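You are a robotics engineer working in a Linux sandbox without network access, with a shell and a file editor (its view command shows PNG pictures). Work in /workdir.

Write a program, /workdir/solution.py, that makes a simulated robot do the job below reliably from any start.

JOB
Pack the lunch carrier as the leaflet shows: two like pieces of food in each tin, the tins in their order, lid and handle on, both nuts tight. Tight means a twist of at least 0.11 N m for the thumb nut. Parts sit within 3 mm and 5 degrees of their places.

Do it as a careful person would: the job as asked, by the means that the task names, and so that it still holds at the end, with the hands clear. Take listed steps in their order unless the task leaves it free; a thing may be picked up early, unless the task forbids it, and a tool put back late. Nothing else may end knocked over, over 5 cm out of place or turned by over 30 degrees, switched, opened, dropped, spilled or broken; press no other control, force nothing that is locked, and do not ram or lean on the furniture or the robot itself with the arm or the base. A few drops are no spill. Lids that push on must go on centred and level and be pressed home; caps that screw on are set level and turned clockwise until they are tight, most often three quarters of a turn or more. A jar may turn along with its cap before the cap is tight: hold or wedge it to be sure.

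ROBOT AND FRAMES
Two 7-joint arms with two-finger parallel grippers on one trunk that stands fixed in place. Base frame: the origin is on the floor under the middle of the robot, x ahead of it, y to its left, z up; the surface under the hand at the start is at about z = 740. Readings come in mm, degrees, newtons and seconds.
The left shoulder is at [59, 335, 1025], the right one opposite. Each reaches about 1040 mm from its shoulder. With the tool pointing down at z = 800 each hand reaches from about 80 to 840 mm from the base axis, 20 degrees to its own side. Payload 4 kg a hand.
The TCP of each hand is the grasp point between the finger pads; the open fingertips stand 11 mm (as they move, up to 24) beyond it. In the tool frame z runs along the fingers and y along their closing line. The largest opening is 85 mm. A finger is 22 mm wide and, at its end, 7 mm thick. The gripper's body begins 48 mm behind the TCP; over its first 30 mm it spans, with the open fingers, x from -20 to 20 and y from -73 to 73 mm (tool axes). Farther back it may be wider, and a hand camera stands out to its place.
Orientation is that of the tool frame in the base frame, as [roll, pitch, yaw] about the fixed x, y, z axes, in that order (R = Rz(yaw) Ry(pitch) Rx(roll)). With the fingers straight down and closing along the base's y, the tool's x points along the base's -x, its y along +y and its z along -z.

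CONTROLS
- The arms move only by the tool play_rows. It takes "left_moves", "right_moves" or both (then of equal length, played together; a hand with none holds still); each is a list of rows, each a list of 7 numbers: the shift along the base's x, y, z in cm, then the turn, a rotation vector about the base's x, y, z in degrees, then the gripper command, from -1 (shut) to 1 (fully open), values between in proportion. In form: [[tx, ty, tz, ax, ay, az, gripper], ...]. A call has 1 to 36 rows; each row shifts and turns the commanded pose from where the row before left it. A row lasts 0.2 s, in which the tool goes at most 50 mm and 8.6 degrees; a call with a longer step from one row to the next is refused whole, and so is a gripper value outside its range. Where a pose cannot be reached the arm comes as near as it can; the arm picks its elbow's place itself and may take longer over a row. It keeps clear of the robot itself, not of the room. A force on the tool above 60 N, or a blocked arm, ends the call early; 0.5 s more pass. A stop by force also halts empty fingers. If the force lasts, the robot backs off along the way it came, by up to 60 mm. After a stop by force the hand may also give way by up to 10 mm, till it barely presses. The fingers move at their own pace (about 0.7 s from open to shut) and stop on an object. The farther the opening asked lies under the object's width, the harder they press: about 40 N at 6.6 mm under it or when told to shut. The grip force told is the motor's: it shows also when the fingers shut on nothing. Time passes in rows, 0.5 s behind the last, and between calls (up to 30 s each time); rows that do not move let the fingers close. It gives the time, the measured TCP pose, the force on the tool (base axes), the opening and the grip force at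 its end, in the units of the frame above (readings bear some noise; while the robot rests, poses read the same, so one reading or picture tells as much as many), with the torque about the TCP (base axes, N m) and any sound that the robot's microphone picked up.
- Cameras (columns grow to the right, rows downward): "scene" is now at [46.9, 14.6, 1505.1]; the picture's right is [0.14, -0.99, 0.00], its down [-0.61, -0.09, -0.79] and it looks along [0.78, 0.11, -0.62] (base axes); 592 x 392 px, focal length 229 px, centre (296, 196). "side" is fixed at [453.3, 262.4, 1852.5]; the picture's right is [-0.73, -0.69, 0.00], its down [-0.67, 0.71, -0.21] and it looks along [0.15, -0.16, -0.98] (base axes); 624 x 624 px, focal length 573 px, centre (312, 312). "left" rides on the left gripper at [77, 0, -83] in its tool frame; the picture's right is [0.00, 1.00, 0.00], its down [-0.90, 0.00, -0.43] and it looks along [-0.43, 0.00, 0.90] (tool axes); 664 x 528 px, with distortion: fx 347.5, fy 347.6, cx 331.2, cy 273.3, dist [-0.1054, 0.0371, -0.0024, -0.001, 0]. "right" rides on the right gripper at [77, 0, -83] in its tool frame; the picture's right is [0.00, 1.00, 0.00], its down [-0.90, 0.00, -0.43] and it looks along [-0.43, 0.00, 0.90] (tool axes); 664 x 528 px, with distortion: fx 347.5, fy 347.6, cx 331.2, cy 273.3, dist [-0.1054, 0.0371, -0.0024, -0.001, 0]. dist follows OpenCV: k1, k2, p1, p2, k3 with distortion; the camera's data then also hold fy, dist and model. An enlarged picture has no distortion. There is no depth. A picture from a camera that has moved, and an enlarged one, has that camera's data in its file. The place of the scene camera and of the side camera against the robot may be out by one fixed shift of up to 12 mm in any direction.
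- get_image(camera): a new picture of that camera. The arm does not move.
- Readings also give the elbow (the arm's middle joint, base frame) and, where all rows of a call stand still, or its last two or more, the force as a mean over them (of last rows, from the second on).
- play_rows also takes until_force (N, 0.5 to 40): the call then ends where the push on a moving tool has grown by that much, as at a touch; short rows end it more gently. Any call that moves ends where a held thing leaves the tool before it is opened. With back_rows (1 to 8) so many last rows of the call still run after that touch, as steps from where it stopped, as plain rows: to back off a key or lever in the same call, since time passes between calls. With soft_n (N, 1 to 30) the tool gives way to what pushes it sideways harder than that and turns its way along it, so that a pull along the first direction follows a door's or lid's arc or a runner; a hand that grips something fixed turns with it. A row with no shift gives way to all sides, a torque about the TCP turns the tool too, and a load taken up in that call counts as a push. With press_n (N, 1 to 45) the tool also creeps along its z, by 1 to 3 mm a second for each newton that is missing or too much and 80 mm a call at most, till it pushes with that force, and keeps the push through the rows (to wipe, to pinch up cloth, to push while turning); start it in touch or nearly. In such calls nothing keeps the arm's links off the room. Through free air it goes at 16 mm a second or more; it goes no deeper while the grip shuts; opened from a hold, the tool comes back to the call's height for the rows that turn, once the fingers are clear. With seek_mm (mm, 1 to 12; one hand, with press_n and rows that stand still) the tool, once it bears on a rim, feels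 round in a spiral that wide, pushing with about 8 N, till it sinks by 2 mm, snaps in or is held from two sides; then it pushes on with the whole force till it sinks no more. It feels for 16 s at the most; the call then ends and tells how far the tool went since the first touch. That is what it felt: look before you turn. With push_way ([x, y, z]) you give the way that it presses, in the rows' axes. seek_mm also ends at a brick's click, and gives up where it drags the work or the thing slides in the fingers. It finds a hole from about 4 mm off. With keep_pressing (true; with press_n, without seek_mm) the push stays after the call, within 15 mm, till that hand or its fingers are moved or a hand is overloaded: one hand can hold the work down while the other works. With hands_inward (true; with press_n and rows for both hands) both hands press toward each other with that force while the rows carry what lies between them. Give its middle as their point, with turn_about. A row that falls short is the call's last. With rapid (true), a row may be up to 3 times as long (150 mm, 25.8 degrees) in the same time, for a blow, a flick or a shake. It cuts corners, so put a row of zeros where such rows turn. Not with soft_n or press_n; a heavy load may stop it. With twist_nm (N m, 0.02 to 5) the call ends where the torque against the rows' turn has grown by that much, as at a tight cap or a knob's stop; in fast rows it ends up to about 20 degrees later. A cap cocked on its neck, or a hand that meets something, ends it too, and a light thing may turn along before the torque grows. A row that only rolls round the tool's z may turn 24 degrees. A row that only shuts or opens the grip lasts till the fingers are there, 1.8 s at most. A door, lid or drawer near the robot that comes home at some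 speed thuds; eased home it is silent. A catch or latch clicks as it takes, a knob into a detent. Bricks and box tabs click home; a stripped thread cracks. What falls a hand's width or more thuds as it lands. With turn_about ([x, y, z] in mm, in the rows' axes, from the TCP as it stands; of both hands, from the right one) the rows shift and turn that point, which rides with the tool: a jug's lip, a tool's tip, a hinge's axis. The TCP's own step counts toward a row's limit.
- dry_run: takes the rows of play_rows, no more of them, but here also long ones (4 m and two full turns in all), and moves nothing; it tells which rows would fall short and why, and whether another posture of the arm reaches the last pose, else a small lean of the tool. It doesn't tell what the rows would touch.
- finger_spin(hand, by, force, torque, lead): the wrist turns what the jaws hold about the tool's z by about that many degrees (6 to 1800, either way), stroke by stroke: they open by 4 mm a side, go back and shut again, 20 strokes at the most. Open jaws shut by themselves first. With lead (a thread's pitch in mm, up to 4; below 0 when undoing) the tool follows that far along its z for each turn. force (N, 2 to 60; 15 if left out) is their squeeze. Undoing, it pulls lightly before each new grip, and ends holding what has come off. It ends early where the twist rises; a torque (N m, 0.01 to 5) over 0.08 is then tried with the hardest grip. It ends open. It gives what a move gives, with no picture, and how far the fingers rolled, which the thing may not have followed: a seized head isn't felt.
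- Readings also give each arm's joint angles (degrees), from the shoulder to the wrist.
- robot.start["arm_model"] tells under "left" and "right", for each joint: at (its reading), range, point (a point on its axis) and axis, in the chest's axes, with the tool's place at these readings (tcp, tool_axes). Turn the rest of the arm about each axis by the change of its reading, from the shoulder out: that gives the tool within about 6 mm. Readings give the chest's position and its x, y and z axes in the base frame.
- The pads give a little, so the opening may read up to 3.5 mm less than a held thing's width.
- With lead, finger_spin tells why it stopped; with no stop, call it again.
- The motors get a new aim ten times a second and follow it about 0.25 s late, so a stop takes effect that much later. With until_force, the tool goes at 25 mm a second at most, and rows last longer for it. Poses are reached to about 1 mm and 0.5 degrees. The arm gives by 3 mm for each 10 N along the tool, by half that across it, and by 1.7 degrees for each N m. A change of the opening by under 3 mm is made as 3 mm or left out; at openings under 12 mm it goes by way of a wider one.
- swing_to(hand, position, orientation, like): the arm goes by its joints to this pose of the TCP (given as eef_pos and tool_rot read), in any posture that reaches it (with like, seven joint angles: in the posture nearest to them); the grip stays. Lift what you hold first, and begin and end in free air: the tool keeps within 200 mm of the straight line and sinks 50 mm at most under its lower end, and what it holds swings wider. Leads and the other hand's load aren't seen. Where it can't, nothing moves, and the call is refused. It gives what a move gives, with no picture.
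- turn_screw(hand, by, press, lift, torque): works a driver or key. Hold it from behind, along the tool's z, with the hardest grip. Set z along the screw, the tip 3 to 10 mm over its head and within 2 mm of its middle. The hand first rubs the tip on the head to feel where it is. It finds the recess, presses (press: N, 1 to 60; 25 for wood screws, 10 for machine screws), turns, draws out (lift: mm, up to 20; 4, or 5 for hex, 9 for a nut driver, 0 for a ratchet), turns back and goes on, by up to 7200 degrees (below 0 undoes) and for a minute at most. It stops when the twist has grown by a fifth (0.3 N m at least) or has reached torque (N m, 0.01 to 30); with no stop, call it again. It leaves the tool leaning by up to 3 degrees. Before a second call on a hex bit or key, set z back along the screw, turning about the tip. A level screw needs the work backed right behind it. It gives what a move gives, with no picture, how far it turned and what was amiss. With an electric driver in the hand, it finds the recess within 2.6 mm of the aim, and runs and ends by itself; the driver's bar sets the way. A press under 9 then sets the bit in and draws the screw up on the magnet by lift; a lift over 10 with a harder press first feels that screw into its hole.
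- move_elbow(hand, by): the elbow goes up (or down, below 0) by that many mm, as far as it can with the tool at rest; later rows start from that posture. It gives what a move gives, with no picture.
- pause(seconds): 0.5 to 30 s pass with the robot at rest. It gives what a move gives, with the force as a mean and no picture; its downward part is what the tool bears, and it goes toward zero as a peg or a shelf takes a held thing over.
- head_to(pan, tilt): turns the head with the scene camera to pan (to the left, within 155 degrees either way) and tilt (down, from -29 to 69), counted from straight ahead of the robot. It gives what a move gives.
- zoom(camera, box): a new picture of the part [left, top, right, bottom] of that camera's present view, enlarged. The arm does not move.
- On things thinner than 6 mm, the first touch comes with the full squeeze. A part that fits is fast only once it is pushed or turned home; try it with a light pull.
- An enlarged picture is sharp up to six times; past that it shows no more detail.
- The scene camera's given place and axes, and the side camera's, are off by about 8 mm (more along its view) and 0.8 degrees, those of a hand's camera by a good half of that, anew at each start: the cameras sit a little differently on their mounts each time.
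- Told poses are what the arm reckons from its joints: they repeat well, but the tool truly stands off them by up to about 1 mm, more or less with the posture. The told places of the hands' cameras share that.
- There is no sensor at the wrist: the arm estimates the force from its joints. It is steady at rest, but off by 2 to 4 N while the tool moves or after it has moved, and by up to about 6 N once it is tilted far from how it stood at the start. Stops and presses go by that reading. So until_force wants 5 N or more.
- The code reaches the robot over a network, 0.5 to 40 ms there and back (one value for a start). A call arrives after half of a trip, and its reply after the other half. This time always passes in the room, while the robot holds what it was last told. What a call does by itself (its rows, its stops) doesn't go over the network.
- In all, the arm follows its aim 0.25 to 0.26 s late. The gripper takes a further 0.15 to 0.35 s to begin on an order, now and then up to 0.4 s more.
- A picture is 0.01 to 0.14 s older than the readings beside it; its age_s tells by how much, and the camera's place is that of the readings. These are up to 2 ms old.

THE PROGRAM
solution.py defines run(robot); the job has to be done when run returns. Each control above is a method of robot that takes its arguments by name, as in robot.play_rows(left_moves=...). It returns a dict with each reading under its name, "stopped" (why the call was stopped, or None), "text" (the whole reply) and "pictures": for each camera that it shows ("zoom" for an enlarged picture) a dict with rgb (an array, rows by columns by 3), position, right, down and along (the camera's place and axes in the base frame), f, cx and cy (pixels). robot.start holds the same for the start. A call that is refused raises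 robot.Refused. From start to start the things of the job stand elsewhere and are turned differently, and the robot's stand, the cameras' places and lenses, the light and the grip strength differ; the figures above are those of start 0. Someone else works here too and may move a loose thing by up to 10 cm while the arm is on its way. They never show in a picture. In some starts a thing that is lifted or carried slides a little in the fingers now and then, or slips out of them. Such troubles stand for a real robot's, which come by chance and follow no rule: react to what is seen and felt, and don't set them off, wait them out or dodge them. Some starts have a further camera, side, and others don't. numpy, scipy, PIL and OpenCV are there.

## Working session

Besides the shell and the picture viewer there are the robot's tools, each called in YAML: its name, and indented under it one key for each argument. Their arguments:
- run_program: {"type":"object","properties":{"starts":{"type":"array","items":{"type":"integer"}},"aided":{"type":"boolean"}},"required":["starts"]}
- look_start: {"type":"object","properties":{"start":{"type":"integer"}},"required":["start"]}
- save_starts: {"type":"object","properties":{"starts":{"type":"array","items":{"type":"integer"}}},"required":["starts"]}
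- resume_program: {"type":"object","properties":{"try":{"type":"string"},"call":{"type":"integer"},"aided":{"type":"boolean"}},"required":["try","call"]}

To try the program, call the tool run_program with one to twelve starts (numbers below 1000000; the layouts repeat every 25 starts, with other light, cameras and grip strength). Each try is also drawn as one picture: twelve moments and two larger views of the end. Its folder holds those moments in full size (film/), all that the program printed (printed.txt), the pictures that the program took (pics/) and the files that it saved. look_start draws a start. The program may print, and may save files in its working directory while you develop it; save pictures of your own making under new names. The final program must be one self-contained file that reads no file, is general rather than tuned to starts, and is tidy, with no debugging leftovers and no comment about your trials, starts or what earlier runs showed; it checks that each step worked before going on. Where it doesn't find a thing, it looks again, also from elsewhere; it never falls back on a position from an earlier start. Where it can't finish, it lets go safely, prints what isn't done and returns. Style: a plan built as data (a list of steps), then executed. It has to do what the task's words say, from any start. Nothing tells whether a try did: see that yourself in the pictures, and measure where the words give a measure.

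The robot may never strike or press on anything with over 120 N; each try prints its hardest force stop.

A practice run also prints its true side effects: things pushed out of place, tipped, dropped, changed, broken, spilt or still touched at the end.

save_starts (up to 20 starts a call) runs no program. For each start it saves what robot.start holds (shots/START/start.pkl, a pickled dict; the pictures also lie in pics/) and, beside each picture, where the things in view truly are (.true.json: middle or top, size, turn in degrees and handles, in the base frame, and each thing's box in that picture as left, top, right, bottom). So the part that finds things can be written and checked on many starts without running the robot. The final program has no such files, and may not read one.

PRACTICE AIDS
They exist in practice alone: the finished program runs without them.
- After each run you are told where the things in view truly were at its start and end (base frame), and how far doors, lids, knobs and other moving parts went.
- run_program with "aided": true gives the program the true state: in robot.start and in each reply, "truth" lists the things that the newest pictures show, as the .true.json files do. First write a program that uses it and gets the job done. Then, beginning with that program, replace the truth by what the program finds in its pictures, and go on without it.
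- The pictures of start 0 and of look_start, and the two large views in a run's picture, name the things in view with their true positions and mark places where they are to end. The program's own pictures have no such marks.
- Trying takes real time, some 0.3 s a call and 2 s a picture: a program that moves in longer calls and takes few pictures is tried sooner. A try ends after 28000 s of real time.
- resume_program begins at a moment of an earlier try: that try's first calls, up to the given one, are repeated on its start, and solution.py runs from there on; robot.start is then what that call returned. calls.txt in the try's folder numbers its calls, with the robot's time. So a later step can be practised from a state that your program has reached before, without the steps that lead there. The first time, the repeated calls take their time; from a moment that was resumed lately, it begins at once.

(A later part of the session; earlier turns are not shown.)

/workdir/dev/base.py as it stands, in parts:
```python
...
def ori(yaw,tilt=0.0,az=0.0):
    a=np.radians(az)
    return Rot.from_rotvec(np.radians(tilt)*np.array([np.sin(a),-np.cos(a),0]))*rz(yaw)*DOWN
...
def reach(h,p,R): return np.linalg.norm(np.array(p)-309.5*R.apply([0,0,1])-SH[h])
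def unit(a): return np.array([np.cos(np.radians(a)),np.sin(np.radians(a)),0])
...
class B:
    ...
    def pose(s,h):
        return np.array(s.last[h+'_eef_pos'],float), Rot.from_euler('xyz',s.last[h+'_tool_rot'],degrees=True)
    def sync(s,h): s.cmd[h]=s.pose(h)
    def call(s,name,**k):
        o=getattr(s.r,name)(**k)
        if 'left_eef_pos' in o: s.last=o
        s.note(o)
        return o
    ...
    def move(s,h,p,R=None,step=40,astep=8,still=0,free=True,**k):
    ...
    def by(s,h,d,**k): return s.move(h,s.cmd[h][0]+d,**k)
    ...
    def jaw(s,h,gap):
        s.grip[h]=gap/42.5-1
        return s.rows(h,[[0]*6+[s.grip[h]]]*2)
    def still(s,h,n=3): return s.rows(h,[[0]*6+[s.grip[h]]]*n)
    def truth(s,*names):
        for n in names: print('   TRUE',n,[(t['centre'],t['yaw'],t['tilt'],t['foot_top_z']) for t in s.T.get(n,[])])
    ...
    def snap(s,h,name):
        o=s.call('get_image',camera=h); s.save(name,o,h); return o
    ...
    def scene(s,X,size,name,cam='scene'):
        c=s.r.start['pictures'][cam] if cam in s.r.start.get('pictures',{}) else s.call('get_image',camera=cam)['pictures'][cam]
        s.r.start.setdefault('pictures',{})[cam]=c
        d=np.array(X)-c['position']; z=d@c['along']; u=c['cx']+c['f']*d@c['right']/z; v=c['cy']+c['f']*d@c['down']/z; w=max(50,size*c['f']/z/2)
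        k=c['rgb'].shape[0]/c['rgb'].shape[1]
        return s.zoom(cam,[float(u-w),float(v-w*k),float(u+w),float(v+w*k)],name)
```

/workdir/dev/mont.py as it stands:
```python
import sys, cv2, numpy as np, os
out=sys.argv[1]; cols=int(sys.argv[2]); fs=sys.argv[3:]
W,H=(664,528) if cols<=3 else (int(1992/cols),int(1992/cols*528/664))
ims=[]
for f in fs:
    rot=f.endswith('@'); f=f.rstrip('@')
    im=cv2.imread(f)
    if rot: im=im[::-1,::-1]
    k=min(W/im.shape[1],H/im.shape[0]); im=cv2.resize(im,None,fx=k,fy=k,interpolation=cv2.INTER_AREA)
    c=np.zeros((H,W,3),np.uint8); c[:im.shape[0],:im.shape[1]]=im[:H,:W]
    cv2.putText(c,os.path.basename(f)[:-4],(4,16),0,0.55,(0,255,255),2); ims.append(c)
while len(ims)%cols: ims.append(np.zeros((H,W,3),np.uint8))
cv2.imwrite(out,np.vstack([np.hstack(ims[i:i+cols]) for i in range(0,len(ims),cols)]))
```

View /workdir/dev/m1.png

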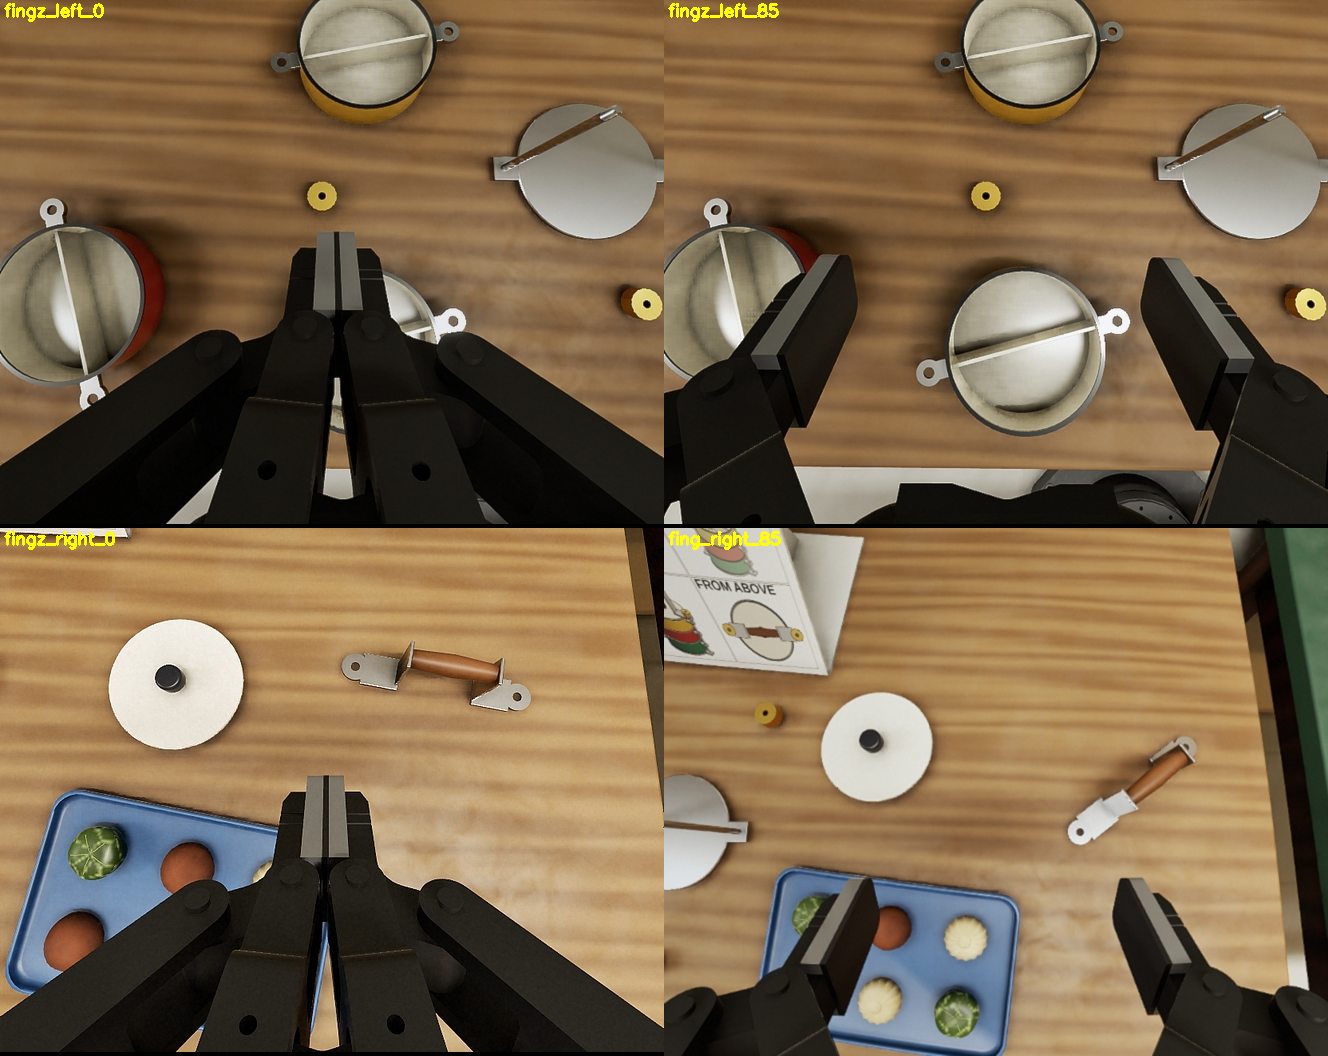

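```bash
cd /workdir; cat dev/base.py > solution.py; cat >> solution.py <<'E'

def run(robot):
    b=B(robot)
    for h,y in(('left',330),('right',-300)):
        o=b.call('swing_to',hand=h,position=[520,y,1000],orientation=[180,0,0],like=[0,25,0,85,0,70,0]); b.sync(h)
    h='left'
    G=np.array([587,306,740.]); g=G+58.5*unit(-165)
    b.move(h,g+[0,0,120],ori(105)); b.jaw(h,30); b.snap(h,'a0')
    b.move(h,g+[0,0,36],step=20); b.snap(h,'a1')
    b.jaw(h,0); b.snap(h,'a2'); b.truth('green tin')
    b.by(h,[0,0,30],step=15,still=3); b.snap(h,'a3'); b.truth('green tin'); b.scene(G,350,'s0')
    b.move(h,g+[0,0,200])
    F=np.array([735,100,740.]); g=F+58.5*unit(180)
    b.move(h,g+[0,0,200],ori(90),still=3); b.snap(h,'a4'); b.truth('green tin','carrier frame')
    b.move(h,g+[0,0,162],still=3); b.snap(h,'a5'); b.truth('green tin','carrier frame'); b.scene(F+[0,0,120],350,'s1')
    b.move(h,g+[0,0,140],step=4,until_force=6); b.still(h); b.snap(h,'a6'); b.truth('green tin','carrier frame')
    b.move(h,g+[0,0,36],step=5,until_force=8); b.still(h); b.snap(h,'a7'); b.truth('green tin','carrier frame'); b.scene(F+[0,0,80],400,'s2')
E
```

```text
(no output)
```

run_program:
  starts: [0]
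  aided: true

```text
start 0: the program ran to its end; ended at 41 s after 25 calls; force stops 0; side effects: lc tin0 is still touched; picture: runs/009_start0/film.png
truly, at the start (base frame, mm): carrier frame middle [735.0, 100.0, 813.0], turned -90.0 degrees; green tin middle [587.0, 306.0, 760.0], turned -75.0 degrees; stuffed vine leaf middle [575.0, -245.0, 755.0], turned -10.0 degrees; stuffed vine leaf middle [645.0, -95.0, 755.0], turned 30.0 degrees; red tin middle [618.0, 531.0, 760.0], turned 19.0 degrees; kibbeh dome middle [575.0, -95.0, 757.0], turned -90.0 degrees; kibbeh dome middle [645.0, -170.0, 757.0], turned 70.0 degrees; yellow tin middle [836.0, 301.0, 760.0], turned -78.0 degrees; semolina biscuit middle [575.0, -170.0, 755.0], turned -50.0 degrees; semolina biscuit middle [645.0, -245.0, 755.0], turned 110.0 degrees; carrier lid middle [827.0, -78.0, 754.0], turned 79.0 degrees; carrier handle middle [854.0, -225.0, 771.0], turned -28.0 degrees; thumb nut middle [706.0, 338.0, 748.0], turned -123.0 degrees; thumb nut middle [619.0, 68.0, 748.0], turned -17.0 degrees; blue platter middle [610.0, -170.0, 746.0], turned -90.0 degrees
truly, at the end (base frame, mm): carrier frame middle [735.0, 100.0, 813.0], turned -90.0 degrees; green tin middle [735.0, 101.0, 767.0], turned -89.0 degrees; stuffed vine leaf middle [575.0, -245.0, 755.0], turned -10.0 degrees; stuffed vine leaf middle [645.0, -95.0, 755.0], turned 30.0 degrees; red tin middle [618.0, 531.0, 760.0], turned 19.0 degrees; kibbeh dome middle [575.0, -95.0, 757.0], turned -90.0 degrees; kibbeh dome middle [645.0, -170.0, 757.0], turned 70.0 degrees; yellow tin middle [836.0, 301.0, 760.0], turned -78.0 degrees; semolina biscuit middle [575.0, -170.0, 755.0], turned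 -50.0 degrees; semolina biscuit middle [645.0, -245.0, 755.0], turned 110.0 degrees; carrier lid middle [827.0, -78.0, 754.0], turned 79.0 degrees; carrier handle middle [854.0, -225.0, 771.0], turned -28.0 degrees; thumb nut middle [706.0, 338.0, 748.0], turned -123.0 degrees; thumb nut middle [619.0, 68.0, 748.0], turned -17.0 degrees; blue platter middle [610.0, -170.0, 746.0], turned -90.0 degrees; carrier leaflet middle [1056.0, 184.0, 873.0], turned -91.0 degrees
```

```bash
cd /workdir/runs/009_start0; cut -c1-330 log.txt; python3 ../../dev/mont.py ../../dev/m1.png 3 a0.png a2.png a3.png s0.png a5.png s1.png a6.png a7.png s2.png
```

```text
move [530.49 290.86 860.  ] r494  l -> [530.0, 291.4, 860.2] [179.8, -0.1, -75.3] F [0.4, -0.3, 0.0] T [-0.07, 0.05, 0.0] gap 85.0 0.0 J [-6.0, 35.1, -16.0, 96.5, 11.8, 50.2, 60.5] t 19.3  
rows 2 [ 0.    0.    0.    0.    0.    0.   -0.29]  l -> [530.0, 290.9, 860.4] [179.9, -0.1, -75.3] F [0.46, -0.32, -0.07] T [-0.04, 0.08, 0.01] gap 30.0 0.0 J [-6.0, 35.0, -16.0, 96.5, 11.7, 50.2, 60.5] t 21.2  
move [530.49 290.86 776.  ] r476  l -> [530.4, 291.0, 774.8] [-180.0, 0.4, -74.8] F [1.1, 0.4, 0.3] T [-0.09, 0.1, -0.06] gap 30.0 0.1 J [-3.6, 43.4, -13.0, 100.2, 15.0, 38.2, 57.1] t 22.8  
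rows 2 [ 0.  0.  0.  0.  0.  0. -1.]  l -> [530.1, 290.9, 774.8] [-180.0, 0.4, -74.9] F [0.98, 0.54, 0.41] T [-0.15, 0.07, -0.06] gap 4.3 36.8 J [-3.6, 43.4, -12.9, 100.3, 15.0, 38.1, 57.0] t 24.4  
   TRUE green tin [([586.0, 307.0, 760.0], -74.0, 0, [740.0, 780.0])]
move [530.49 290.86 806.  ] r481  l -> [531.0, 290.8, 806.6] [-179.9, -0.1, -74.9] F [-0.32, -0.47, -2.49] T [-0.12, 0.05, -0.01] gap 4.3 36.9 J [-4.9, 40.1, -14.5, 99.4, 13.8, 42.1, 58.3] t 26.1  
   TRUE green tin [([587.0, 307.0, 792.0], -74.0, 1, [771.0, 812.0])]
move [530.49 290.86 940.  ] r523  l -> [529.7, 291.8, 940.0] [-179.9, -0.1, -74.8] F [-0.6, -0.1, -2.1] T [-0.07, 0.04, -0.09] gap 4.3 37.2 J [-7.4, 28.8, -18.0, 90.4, 9.6, 62.2, 61.8] t 27.7  
move [676.5 100.  940. ] r695  l -> [677.2, 99.2, 940.3] [179.9, -0.1, -90.2] F [1.02, 0.08, -2.35] T [-0.21, 0.25, -0.01] gap 4.3 37.4 J [15.2, 56.3, -18.5, 37.3, 15.2, 87.9, 64.0] t 30.2  
   TRUE green tin [([735.0, 99.0, 925.0], -90.0, 1, [904.0, 946.0])]
   TRUE carrier frame [([735.0, 100.0, 813.0], -90.0, 0, [740.0, 886.0])]
move [676.5 100.  902. ] r684  l -> [676.5, 100.3, 901.3] [179.9, -0.1, -90.2] F [-0.31, 0.25, -2.57] T [-0.17, -0.04, 0.07] gap 4.3 37.1 J [14.4, 57.1, -18.4, 43.0, 15.4, 81.7, 63.2] t 31.6  
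   TRUE green tin [([735.0, 101.0, 886.0], -90.0, 1, [865.0, 907.0])]
   TRUE carrier frame [([735.0, 100.0, 813.0], -90.0, 0, [740.0, 886.0])]
move [676.5 100.  880. ] r678 {'until_force': 6} l -> [676.5, 99.8, 880.7] [-179.7, 0.0, -89.8] F [-0.7, -0.8, -0.9] T [0.09, -0.14, 0.02] gap 4.3 37.1 J [14.4, 57.5, -18.1, 45.9, 15.7, 78.1, 62.3] t 33.4  
rows 3 [ 0.  0.  0.  0.  0.  0. -1.]  l -> [676.7, 100.0, 880.3] [-179.7, 0.0, -89.8] F [-0.37, -0.62, -1.0] T [0.09, -0.11, 0.02] gap 4.3 37.5 J [14.3, 57.6, -18.1, 45.9, 15.7, 78.0, 62.3] t 34.5  
   TRUE green tin [([735.0, 101.0, 866.0], -89.0, 0, [845.0, 886.0])]
   TRUE carrier frame [([735.0, 100.0, 813.0], -90.0, 0, [740.0, 886.0])]
move [676.5 100.  776. ] r661 {'until_force': 8} l -> [676.5, 100.0, 782.0] [-179.9, 0.1, -89.9] F [1.1, 0.0, -0.9] T [-0.08, 0.17, -0.02] gap 4.3 37.6 J [14.1, 63.4, -17.0, 52.1, 16.8, 66.4, 61.2] t 39.6 stopped in row 21 (left hand): the force on the tool changed by as much as was asked; the commanded pose now lies on the row'
rows 3 [ 0.  0.  0.  0.  0.  0. -1.]  l -> [676.4, 100.0, 782.0] [-179.9, 0.1, -89.9] F [1.0, 0.17, -0.74] T [-0.11, 0.17, -0.01] gap 4.3 36.8 J [14.1, 63.4, -17.0, 52.1, 16.8, 66.5, 61.1] t 40.7  
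   TRUE green tin [([735.0, 101.0, 767.0], -89.0, 0, [747.0, 787.0])]
   TRUE carrier frame [([735.0, 100.0, 813.0], -90.0, 0, [740.0, 886.0])]
```

View /workdir/dev/m1.png

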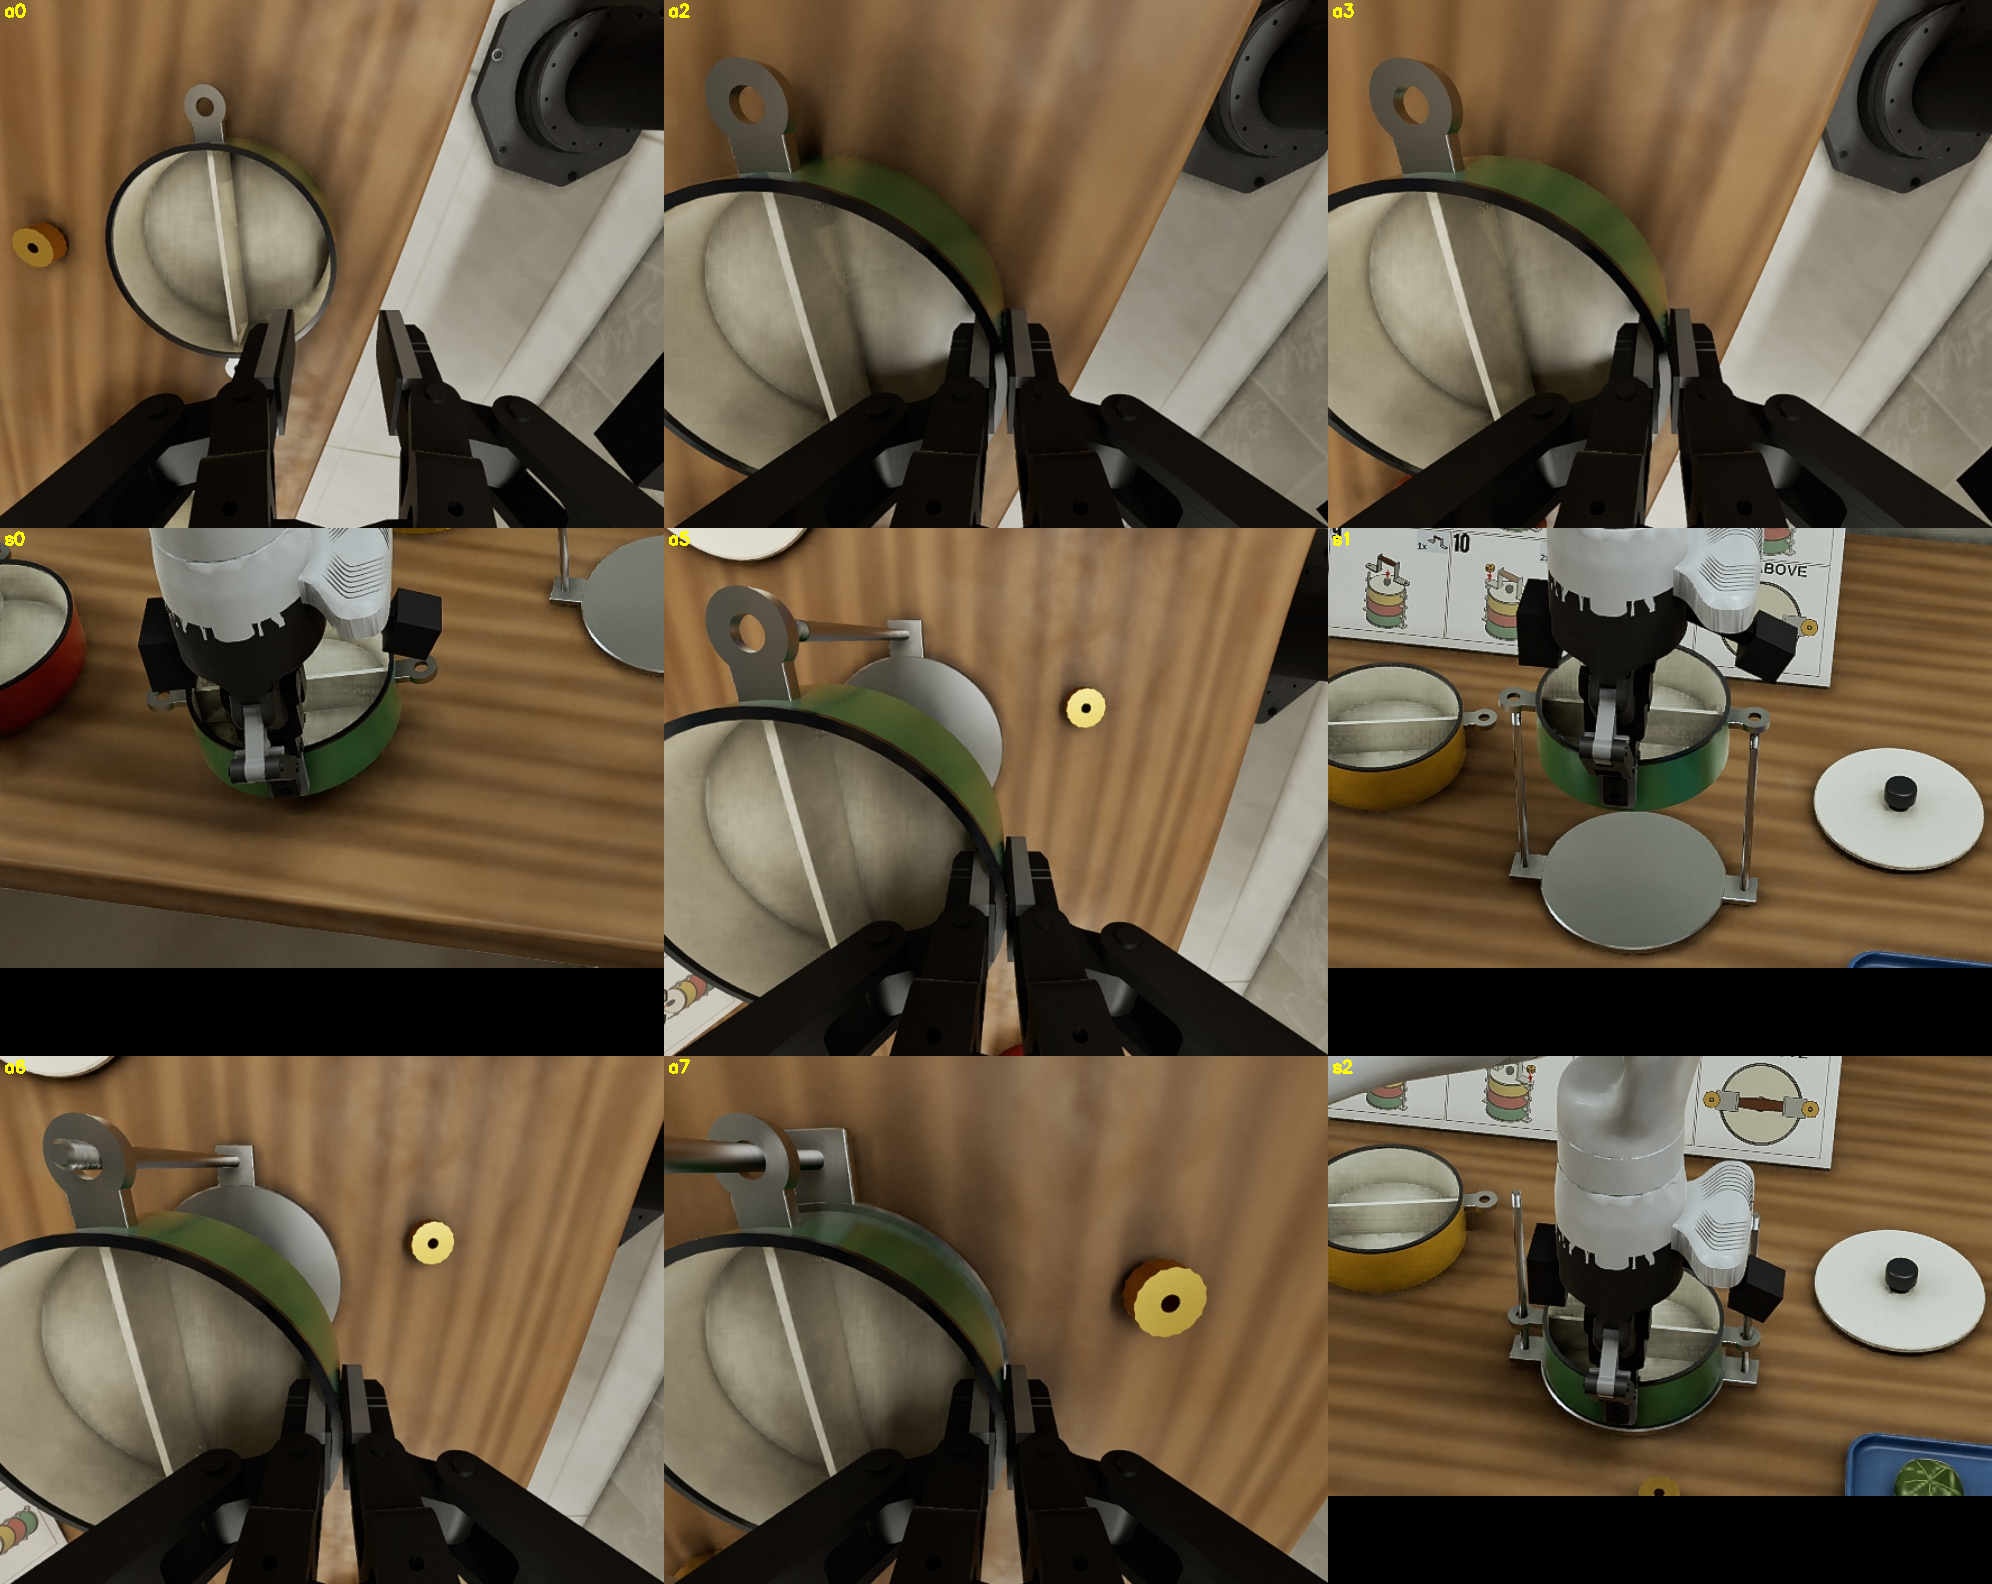

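```bash
cd /workdir; tail -3 runs/009_start0/calls.txt | cut -c1-200; cat dev/base.py > solution.py; cat >> solution.py <<'E'

def run(robot):
    b=B(robot,{'left':-1.0,'right':1.0}); h='left'
    p,R=b.pose(h); z=p[2]
    b.move(h,p+[0,0,-3],step=1); b.still(h); b.truth('green tin')
    b.move(h,p+[0,0,0],step=1,free=False); b.still(h); b.truth('green tin')
    F=np.array([660,170,0.]); g=F+58.5*unit(200)+[0,0,z]
    b.move(h,g,ori(110),step=8,astep=3,still=3); b.truth('green tin','carrier frame','thumb nut'); b.snap(h,'a0')
    F=np.array([590,160,0.]); g=F+58.5*unit(140)+[0,0,z]
    b.move(h,g,ori(50),step=8,astep=3,still=3); b.truth('green tin','carrier frame','thumb nut'); b.snap(h,'a1'); b.truth('green tin','carrier frame','thumb nut')
    b.jaw(h,20); b.by(h,[0,0,190]); b.snap(h,'a2'); b.truth('green tin','carrier frame')
    b.move(h,[450,450,1000],ori(180))
    h='right'
    V=np.array([645,-95,744.]); R=ori(140,8,40)
    b.move(h,V+[0,0,120],R); b.jaw(h,62); b.snap(h,'b0')
    b.move(h,V+[0,0,26]-R.apply([0,0,0]),step=15); b.snap(h,'b1')
    for g in (50,47,44,41,38):
        b.jaw(h,g); b.still(h)
    b.snap(h,'b2'); b.by(h,[0,0,40],step=10,still=3); b.snap(h,'b3'); b.truth('stuffed vine leaf')
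E
```

```text
23 40.7 s play_rows
24 40.7 s get_image
25 40.8 s zoom
```

resume_program:
  try: "009_start0"
  call: 25
  aided: true

```text
start 0: the program ran to its end; ended at 82 s after 30 calls; force stops 0; side effects: lc food0b is still touched; picture: runs/010_start0/film.png
truly, at the start (base frame, mm): carrier frame middle [735.0, 100.0, 813.0], turned -90.0 degrees; green tin middle [587.0, 306.0, 760.0], turned -75.0 degrees; stuffed vine leaf middle [575.0, -245.0, 755.0], turned -10.0 degrees; stuffed vine leaf middle [645.0, -95.0, 755.0], turned 30.0 degrees; red tin middle [618.0, 531.0, 760.0], turned 19.0 degrees; kibbeh dome middle [575.0, -95.0, 757.0], turned -90.0 degrees; kibbeh dome middle [645.0, -170.0, 757.0], turned 70.0 degrees; yellow tin middle [836.0, 301.0, 760.0], turned -78.0 degrees; semolina biscuit middle [575.0, -170.0, 755.0], turned -50.0 degrees; semolina biscuit middle [645.0, -245.0, 755.0], turned 110.0 degrees; carrier lid middle [827.0, -78.0, 754.0], turned 79.0 degrees; carrier handle middle [854.0, -225.0, 771.0], turned -28.0 degrees; thumb nut middle [706.0, 338.0, 748.0], turned -123.0 degrees; thumb nut middle [619.0, 68.0, 748.0], turned -17.0 degrees; blue platter middle [610.0, -170.0, 746.0], turned -90.0 degrees
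truly, at the end (base frame, mm): carrier frame middle [593.0, 164.0, 813.0], turned -126.0 degrees; green tin middle [592.0, 164.0, 767.0], turned -126.0 degrees; stuffed vine leaf middle [575.0, -245.0, 755.0], turned -10.0 degrees; stuffed vine leaf middle [646.0, -93.0, 793.0], turned 30.0 degrees; red tin middle [618.0, 531.0, 760.0], turned 19.0 degrees; kibbeh dome middle [575.0, -95.0, 757.0], turned -90.0 degrees; kibbeh dome middle [645.0, -170.0, 757.0], turned 70.0 degrees; yellow tin middle [836.0, 301.0, 760.0], turned -78.0 degrees; semolina biscuit middle [575.0, -170.0, 755.0], turned -50.0 degrees; semolina biscuit middle [645.0, -245.0, 755.0], turned 110.0 degrees; carrier lid middle [827.0, -78.0, 754.0], turned 79.0 degrees; carrier handle middle [854.0, -225.0, 771.0], turned -28.0 degrees; thumb nut middle [706.0, 338.0, 748.0], turned -123.0 degrees; thumb nut middle [619.0, 68.0, 748.0], turned -17.0 degrees; blue platter middle [610.0, -170.0, 746.0], turned -90.0 degrees
```

```bash
cd /workdir/runs/010_start0; sed -E 's/J \[[^]]*\]//' log.txt | cut -c1-230; python3 ../../dev/mont.py ../../dev/m1.png 3 a1.png a2.png b0.png b1.png b2.png b3.png
```

```text
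move [676.1 100.  778.9] r660  l -> [676.5, 99.9, 781.9] [-179.8, 0.2, -89.9] F [-0.5, 2.1, 3.4] T [-0.28, 0.16, -0.03] gap 4.3 36.7  t 41.9  
rows 3 [ 0.  0.  0.  0.  0.  0. -1.]  l -> [676.9, 99.8, 782.1] [-179.8, 0.1, -89.9] F [-0.01, 0.78, 3.54] T [-0.03, 0.16, -0.02] gap 4.3 37.2  t 43.0  
   TRUE green tin [([735.0, 101.0, 767.0], -89.0, 0, [747.0, 787.0])]
move [676.1 100.  781.9] r661  l -> [677.0, 99.9, 782.1] [-179.9, 0.1, -89.9] F [0.9, 0.6, -0.8] T [-0.15, 0.1, -0.03] gap 4.3 37.0  t 44.1  
rows 3 [ 0.  0.  0.  0.  0.  0. -1.]  l -> [677.0, 99.8, 782.1] [-179.9, 0.1, -89.9] F [0.64, 0.92, -0.93] T [-0.27, 0.16, -0.02] gap 4.3 37.2  t 45.3  
   TRUE green tin [([735.0, 101.0, 767.0], -89.0, 0, [747.0, 787.0])]
move [605.03 149.99 781.9 ] r578  l -> [606.8, 147.9, 783.3] [-179.9, -0.2, -70.6] F [2.34, -2.86, -0.93] T [-0.12, -0.05, -0.28] gap 4.7 37.2  t 48.6  
   TRUE green tin [([662.0, 167.0, 769.0], -71.0, 2, [746.0, 791.0])]
   TRUE carrier frame [([663.0, 166.0, 813.0], -71.0, 0, [740.0, 886.0])]
   TRUE thumb nut [([706.0, 338.0, 748.0], -123.0, 0, [740.0, 756.0]), ([619.0, 68.0, 748.0], -17.0, 0, [740.0, 756.0])]
move [545.19 197.6  781.9 ] r507  l -> [546.0, 200.2, 782.5] [-179.8, 0.4, -129.2] F [5.55, -3.36, 1.21] T [0.19, 0.16, 0.21] gap 4.3 36.5  t 53.8  
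   TRUE green tin [([592.0, 165.0, 768.0], -126.0, 1, [746.0, 790.0])]
   TRUE carrier frame [([593.0, 164.0, 813.0], -126.0, 0, [740.0, 887.0])]
   TRUE thumb nut [([706.0, 338.0, 748.0], -123.0, 0, [740.0, 756.0]), ([619.0, 68.0, 748.0], -17.0, 0, [740.0, 756.0])]
   TRUE green tin [([592.0, 165.0, 768.0], -126.0, 1, [746.0, 790.0])]
   TRUE carrier frame [([593.0, 164.0, 813.0], -126.0, 0, [740.0, 887.0])]
   TRUE thumb nut [([706.0, 338.0, 748.0], -123.0, 0, [740.0, 756.0]), ([619.0, 68.0, 748.0], -17.0, 0, [740.0, 756.0])]
rows 2 [ 0.    0.    0.    0.    0.    0.   -0.53]  l -> [546.0, 200.2, 782.5] [-179.8, 0.4, -129.1] F [2.09, -2.12, -1.15] T [0.19, 0.24, 0.1] gap 19.9 0.1  t 55.5  
move [545.19 197.6  971.9 ] r565  l -> [541.8, 198.7, 969.5] [179.8, -0.2, -130.0] F [-0.3, -0.3, -2.2] T [0.06, -0.1, 0.04] gap 19.9 0.1  t 57.1  
   TRUE green tin [([592.0, 164.0, 767.0], -126.0, 0, [747.0, 787.0])]
   TRUE carrier frame [([593.0, 164.0, 813.0], -126.0, 0, [740.0, 886.0])]
move [ 450.  450. 1000.] r497  l -> [450.3, 449.9, 999.8] [179.6, 0.2, -0.5] F [-0.2, 0.6, 0.1] T [-0.13, -0.08, -0.06] gap 19.9 0.0  t 61.2  
move [645. -95. 864.] r607  r -> [644.5, -95.8, 865.0] [-172.1, -1.3, -40.4] F [0.4, 0.9, -0.5] T [-0.23, 0.03, -0.04] gap 85.0 0.1  t 63.9  
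rows 2 [0.   0.   0.   0.   0.   0.   0.46]  r -> [644.2, -94.3, 863.9] [-172.1, -1.3, -40.3] F [0.29, 0.89, -0.46] T [-0.13, -0.08, 0.06] gap 62.4 0.0  t 66.2  
move [645. -95. 770.] r592  r -> [645.0, -95.7, 770.4] [-172.1, -1.3, -39.9] F [-0.9, 0.3, -0.4] T [-0.12, -0.17, -0.06] gap 62.4 0.1  t 68.1  
rows 2 [0.   0.   0.   0.   0.   0.   0.18]  r -> [644.8, -95.8, 770.3] [-172.2, -1.3, -39.9] F [-0.85, 0.31, -0.73] T [-0.08, -0.17, -0.07] gap 50.3 0.1  t 69.5  
rows 3 [0.   0.   0.   0.   0.   0.   0.18]  r -> [644.7, -95.8, 770.3] [-172.2, -1.3, -39.9] F [-0.88, 0.3, -0.75] T [-0.09, -0.16, -0.06] gap 50.3 0.1  t 70.6  
rows 2 [0.   0.   0.   0.   0.   0.   0.11]  r -> [644.8, -95.8, 770.4] [-172.2, -1.3, -39.9] F [-0.88, 0.33, -0.75] T [-0.09, -0.16, -0.07] gap 47.2 0.0  t 72.0  
rows 3 [0.   0.   0.   0.   0.   0.   0.11]  r -> [644.7, -95.8, 770.3] [-172.2, -1.3, -39.9] F [-0.88, 0.33, -0.76] T [-0.08, -0.17, -0.07] gap 47.2 0.0  t 73.2  
rows 2 [0.   0.   0.   0.   0.   0.   0.04]  r -> [644.8, -95.8, 770.4] [-172.2, -1.3, -39.9] F [-0.87, 0.31, -0.74] T [-0.09, -0.14, -0.07] gap 44.1 0.1  t 74.1  
rows 3 [0.   0.   0.   0.   0.   0.   0.04]  r -> [644.8, -95.8, 770.4] [-172.2, -1.3, -39.9] F [-0.84, 0.31, -0.76] T [-0.09, -0.16, -0.06] gap 44.1 0.0  t 75.2  
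rows 2 [ 0.    0.    0.    0.    0.    0.   -0.04]  r -> [644.8, -95.8, 770.8] [-172.1, -1.3, -39.9] F [-0.97, 0.27, -0.4] T [-0.08, -0.16, -0.07] gap 39.8 1.5  t 76.6  
rows 3 [ 0.    0.    0.    0.    0.    0.   -0.04]  r -> [644.8, -95.8, 770.8] [-172.1, -1.3, -39.9] F [-1.06, 0.18, 0.19] T [-0.08, -0.16, -0.07] gap 39.8 1.1  t 77.8  
rows 2 [ 0.    0.    0.    0.    0.    0.   -0.11]  r -> [645.3, -96.0, 770.3] [-172.1, -1.2, -39.9] F [-0.85, -0.24, -0.21] T [-0.07, -0.01, 0.06] gap 41.0 8.0  t 79.2 stopped in row 2 (right hand): the held thing left the tool; 
rows 3 [ 0.    0.    0.    0.    0.    0.   -0.11]  r -> [645.3, -96.0, 770.7] [-172.1, -1.2, -39.9] F [-0.14, -0.92, -0.15] T [-0.06, -0.03, 0.06] gap 37.8 2.6  t 80.4  
move [645. -95. 810.] r597  r -> [644.7, -94.9, 809.0] [-172.1, -1.2, -39.9] F [-0.55, -0.94, -1.61] T [0.13, -0.06, -0.05] gap 37.8 2.3  t 82.3  
   TRUE stuffed vine leaf [([575.0, -245.0, 755.0], -10.0, 0, [744.0, 765.0]), ([646.0, -93.0, 793.0], 30.0, 1, [782.0, 804.0])]
```

View /workdir/dev/m1.png

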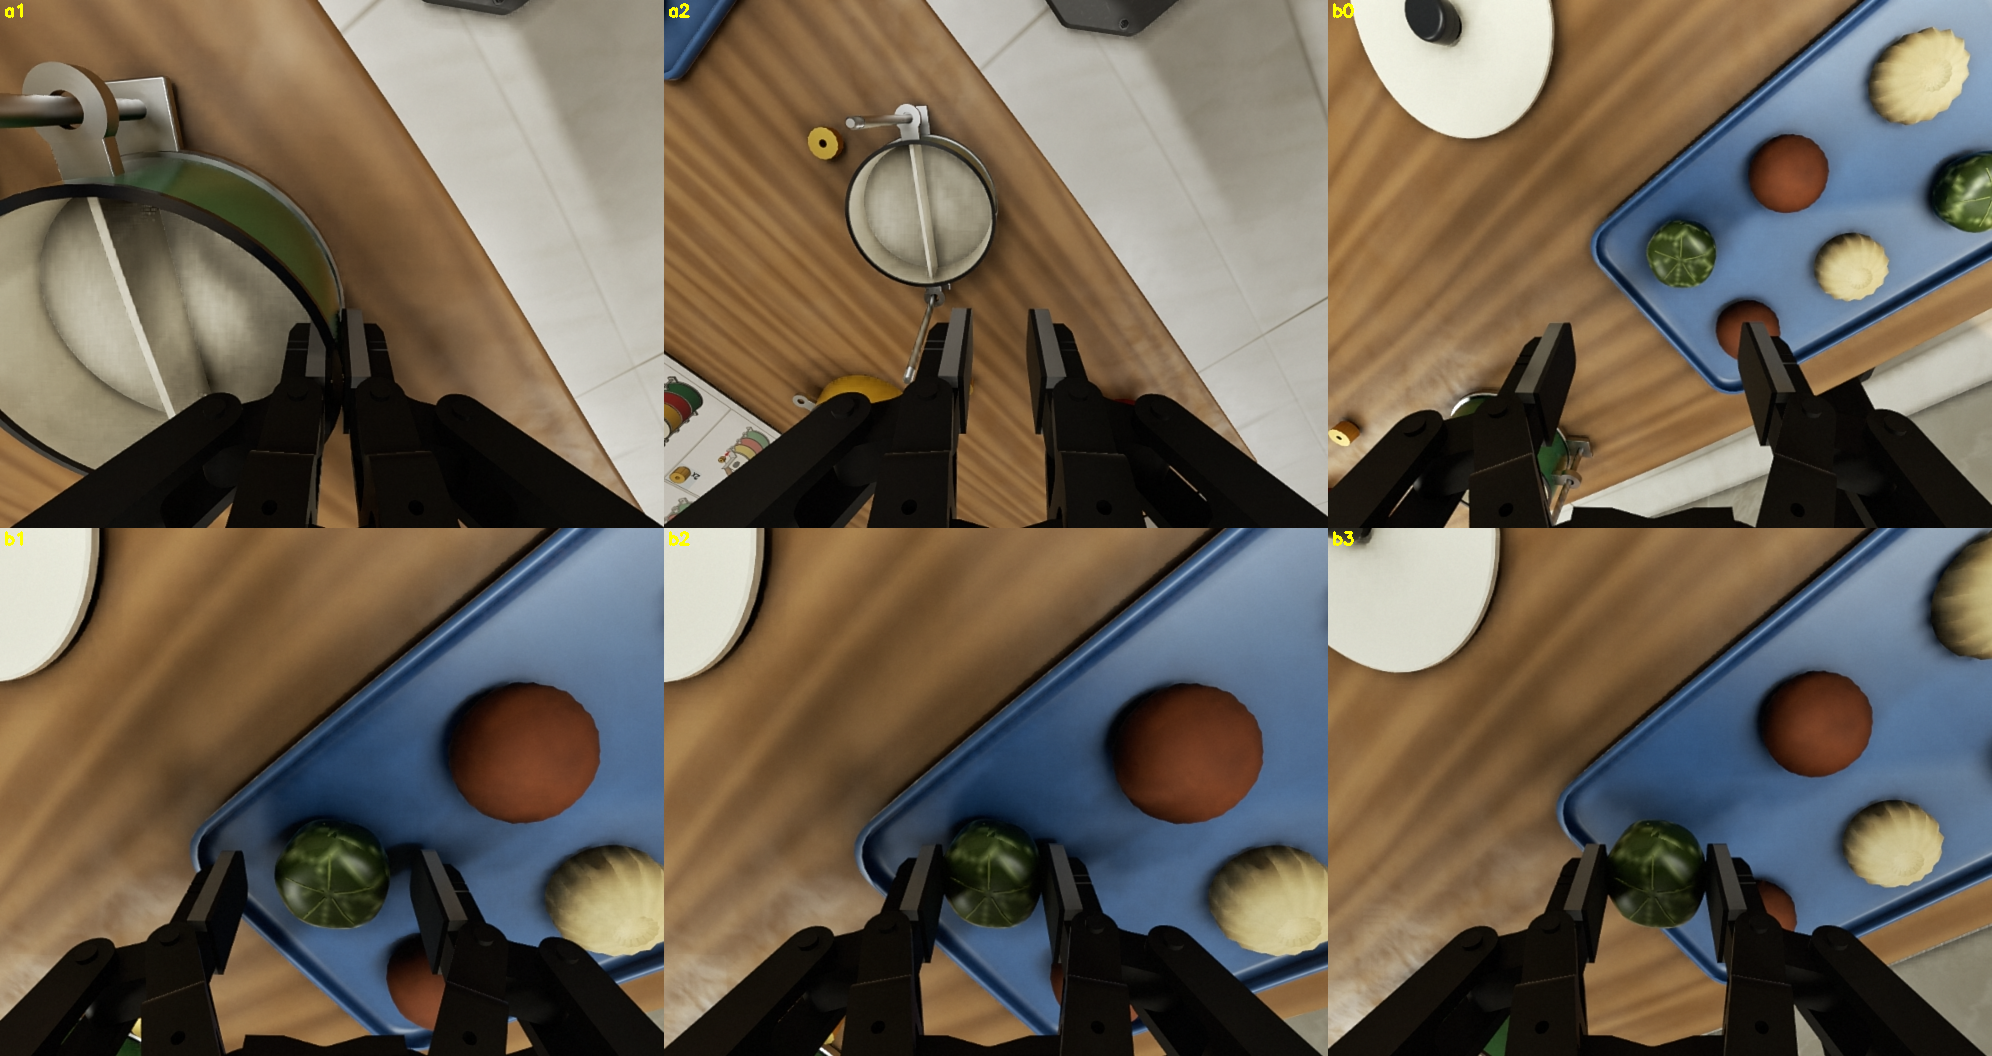

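```bash
cd /workdir; tail -1 runs/010_start0/calls.txt | cut -c1-200; cat >> dev/base.py <<'E'
    def see(s):
        s.call('get_image',camera='scene')
    def at(s,n,i=0): t=s.T[n][i]; return np.array([*t['centre'][:2],t['foot_top_z'][0]]),t['yaw']
E
cat dev/base.py > solution.py; cat >> solution.py <<'E'

def run(robot):
    b=B(robot,{'left':20/42.5-1,'right':38/42.5-1}); h='right'
    F=np.array([592.5,164,0]); FY=54
    def put(side,floor):
        X=F+29*side*unit(FY+90)+[0,0,floor+27]; R=ori(FY+90,10,44)
        b.move(h,[*b.cmd[h][0][:2],925]); b.move(h,[X[0],X[1],925],R); b.move(h,X+[0,0,10],step=20); b.move(h,X,step=4,still=2); b.snap(h,f'p{floor}{side}')
        b.jaw(h,50); b.move(h,[X[0],X[1],925]); b.snap(h,f'q{floor}{side}')
    def get(x,y,g):
        V=np.array([x,y,744.]); R=ori(FY+90,10,44)
        b.move(h,V+[0,0,180],R); b.jaw(h,60); b.move(h,V+[0,0,26],step=20); b.jaw(h,g); b.still(h); b.by(h,[0,0,30],still=2); b.snap(h,f'g{x}{y}')
    def tin(name,yaw,floor):
        l='left'; b.see(); G,y=b.at(name); y=y+180*np.round((yaw-y)/180)
        g=G+58.5*unit(y+90); b.move(l,g+[0,0,200],ori(y)) if reach(l,g+[0,0,200],ori(y))<720 else b.move(l,g+[-40,0,100],ori(y)); b.jaw(l,30); b.move(l,g+[0,0,80]); b.move(l,g+[0,0,36],step=20); b.jaw(l,0)
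        b.by(l,[-10,0,30]); b.move(l,[560,380,940]); g=F+58.5*unit(FY+90)
        b.move(l,g+[0,0,940],ori(FY)); b.move(l,g+[0,0,902],still=2); b.snap(l,name[:3]+'0'); b.truth(name)
        d=F-b.at(name)[0]; d[2]=0
        b.move(l,g+d+[0,0,880],step=4,until_force=6); b.move(l,g+d+[0,0,floor+25],step=5,until_force=8); b.snap(l,name[:3]+'1'); b.truth(name)
        b.jaw(l,20); b.move(l,g+[0,0,930]); b.move(l,[450,450,1000],ori(180)); b.scene(F+[0,0,800],300,'s'+name[:3]); b.truth(name,'carrier frame')
    put(1,751); get(575,-245,36); put(-1,751); b.truth('stuffed vine leaf'); b.move(h,[560,-150,950])
    tin('red tin',19,787)
    z=b.at('red tin')[0][2]+4
    get(575,-95,37); put(1,z); get(645,-170,34); put(-1,z); b.truth('kibbeh dome'); b.move(h,[560,-150,950])
    tin('yellow tin',102,z+36)
    z=b.at('yellow tin')[0][2]+4
    get(575,-170,37); put(1,z); get(645,-245,34); put(-1,z); b.truth('semolina biscuit'); b.move(h,[560,-150,950])
E
```

```text
55 82.3 s get_image
```

resume_program:
  try: "010_start0"
  call: 55
  aided: true

```text
start 0: the program ran to its end; ended at 258 s after 124 calls; force stops 0; side effects: lc food0a broken; lc food2a broken; lc food2b broken; picture: runs/011_start0/film.png
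truly, at the start (base frame, mm): carrier frame middle [735.0, 100.0, 813.0], turned -90.0 degrees; green tin middle [587.0, 306.0, 760.0], turned -75.0 degrees; stuffed vine leaf middle [575.0, -245.0, 755.0], turned -10.0 degrees; stuffed vine leaf middle [645.0, -95.0, 755.0], turned 30.0 degrees; red tin middle [618.0, 531.0, 760.0], turned 19.0 degrees; kibbeh dome middle [575.0, -95.0, 757.0], turned -90.0 degrees; kibbeh dome middle [645.0, -170.0, 757.0], turned 70.0 degrees; yellow tin middle [836.0, 301.0, 760.0], turned -78.0 degrees; semolina biscuit middle [575.0, -170.0, 755.0], turned -50.0 degrees; semolina biscuit middle [645.0, -245.0, 755.0], turned 110.0 degrees; carrier lid middle [827.0, -78.0, 754.0], turned 79.0 degrees; carrier handle middle [854.0, -225.0, 771.0], turned -28.0 degrees; thumb nut middle [706.0, 338.0, 748.0], turned -123.0 degrees; thumb nut middle [619.0, 68.0, 748.0], turned -17.0 degrees; blue platter middle [610.0, -170.0, 746.0], turned -90.0 degrees
truly, at the end (base frame, mm): carrier frame middle [563.0, 153.0, 813.0], turned -103.0 degrees; green tin middle [562.0, 153.0, 767.0], turned -103.0 degrees; stuffed vine leaf middle [593.0, 143.0, 762.0], turned 15.0 degrees; stuffed vine leaf middle [532.0, 134.0, 762.0], turned 89.0 degrees; red tin middle [564.0, 152.0, 807.0], turned 78.0 degrees; kibbeh dome middle [532.0, 165.0, 804.0], turned -23.0 degrees; kibbeh dome middle [586.0, 144.0, 804.0], turned 104.0 degrees; yellow tin middle [566.0, 152.0, 854.0], turned -98.0 degrees; semolina biscuit middle [599.0, -5000.0, -59989.0], turned -49.0 degrees; semolina biscuit middle [599.0, -6000.0, -59989.0], turned 110.0 degrees; carrier lid middle [827.0, -78.0, 754.0], turned 79.0 degrees; carrier handle middle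 [854.0, -225.0, 771.0], turned -28.0 degrees; thumb nut middle [706.0, 338.0, 748.0], turned -123.0 degrees; thumb nut middle [619.0, 68.0, 748.0], turned -17.0 degrees; blue platter middle [610.0, -170.0, 746.0], turned -90.0 degrees
```

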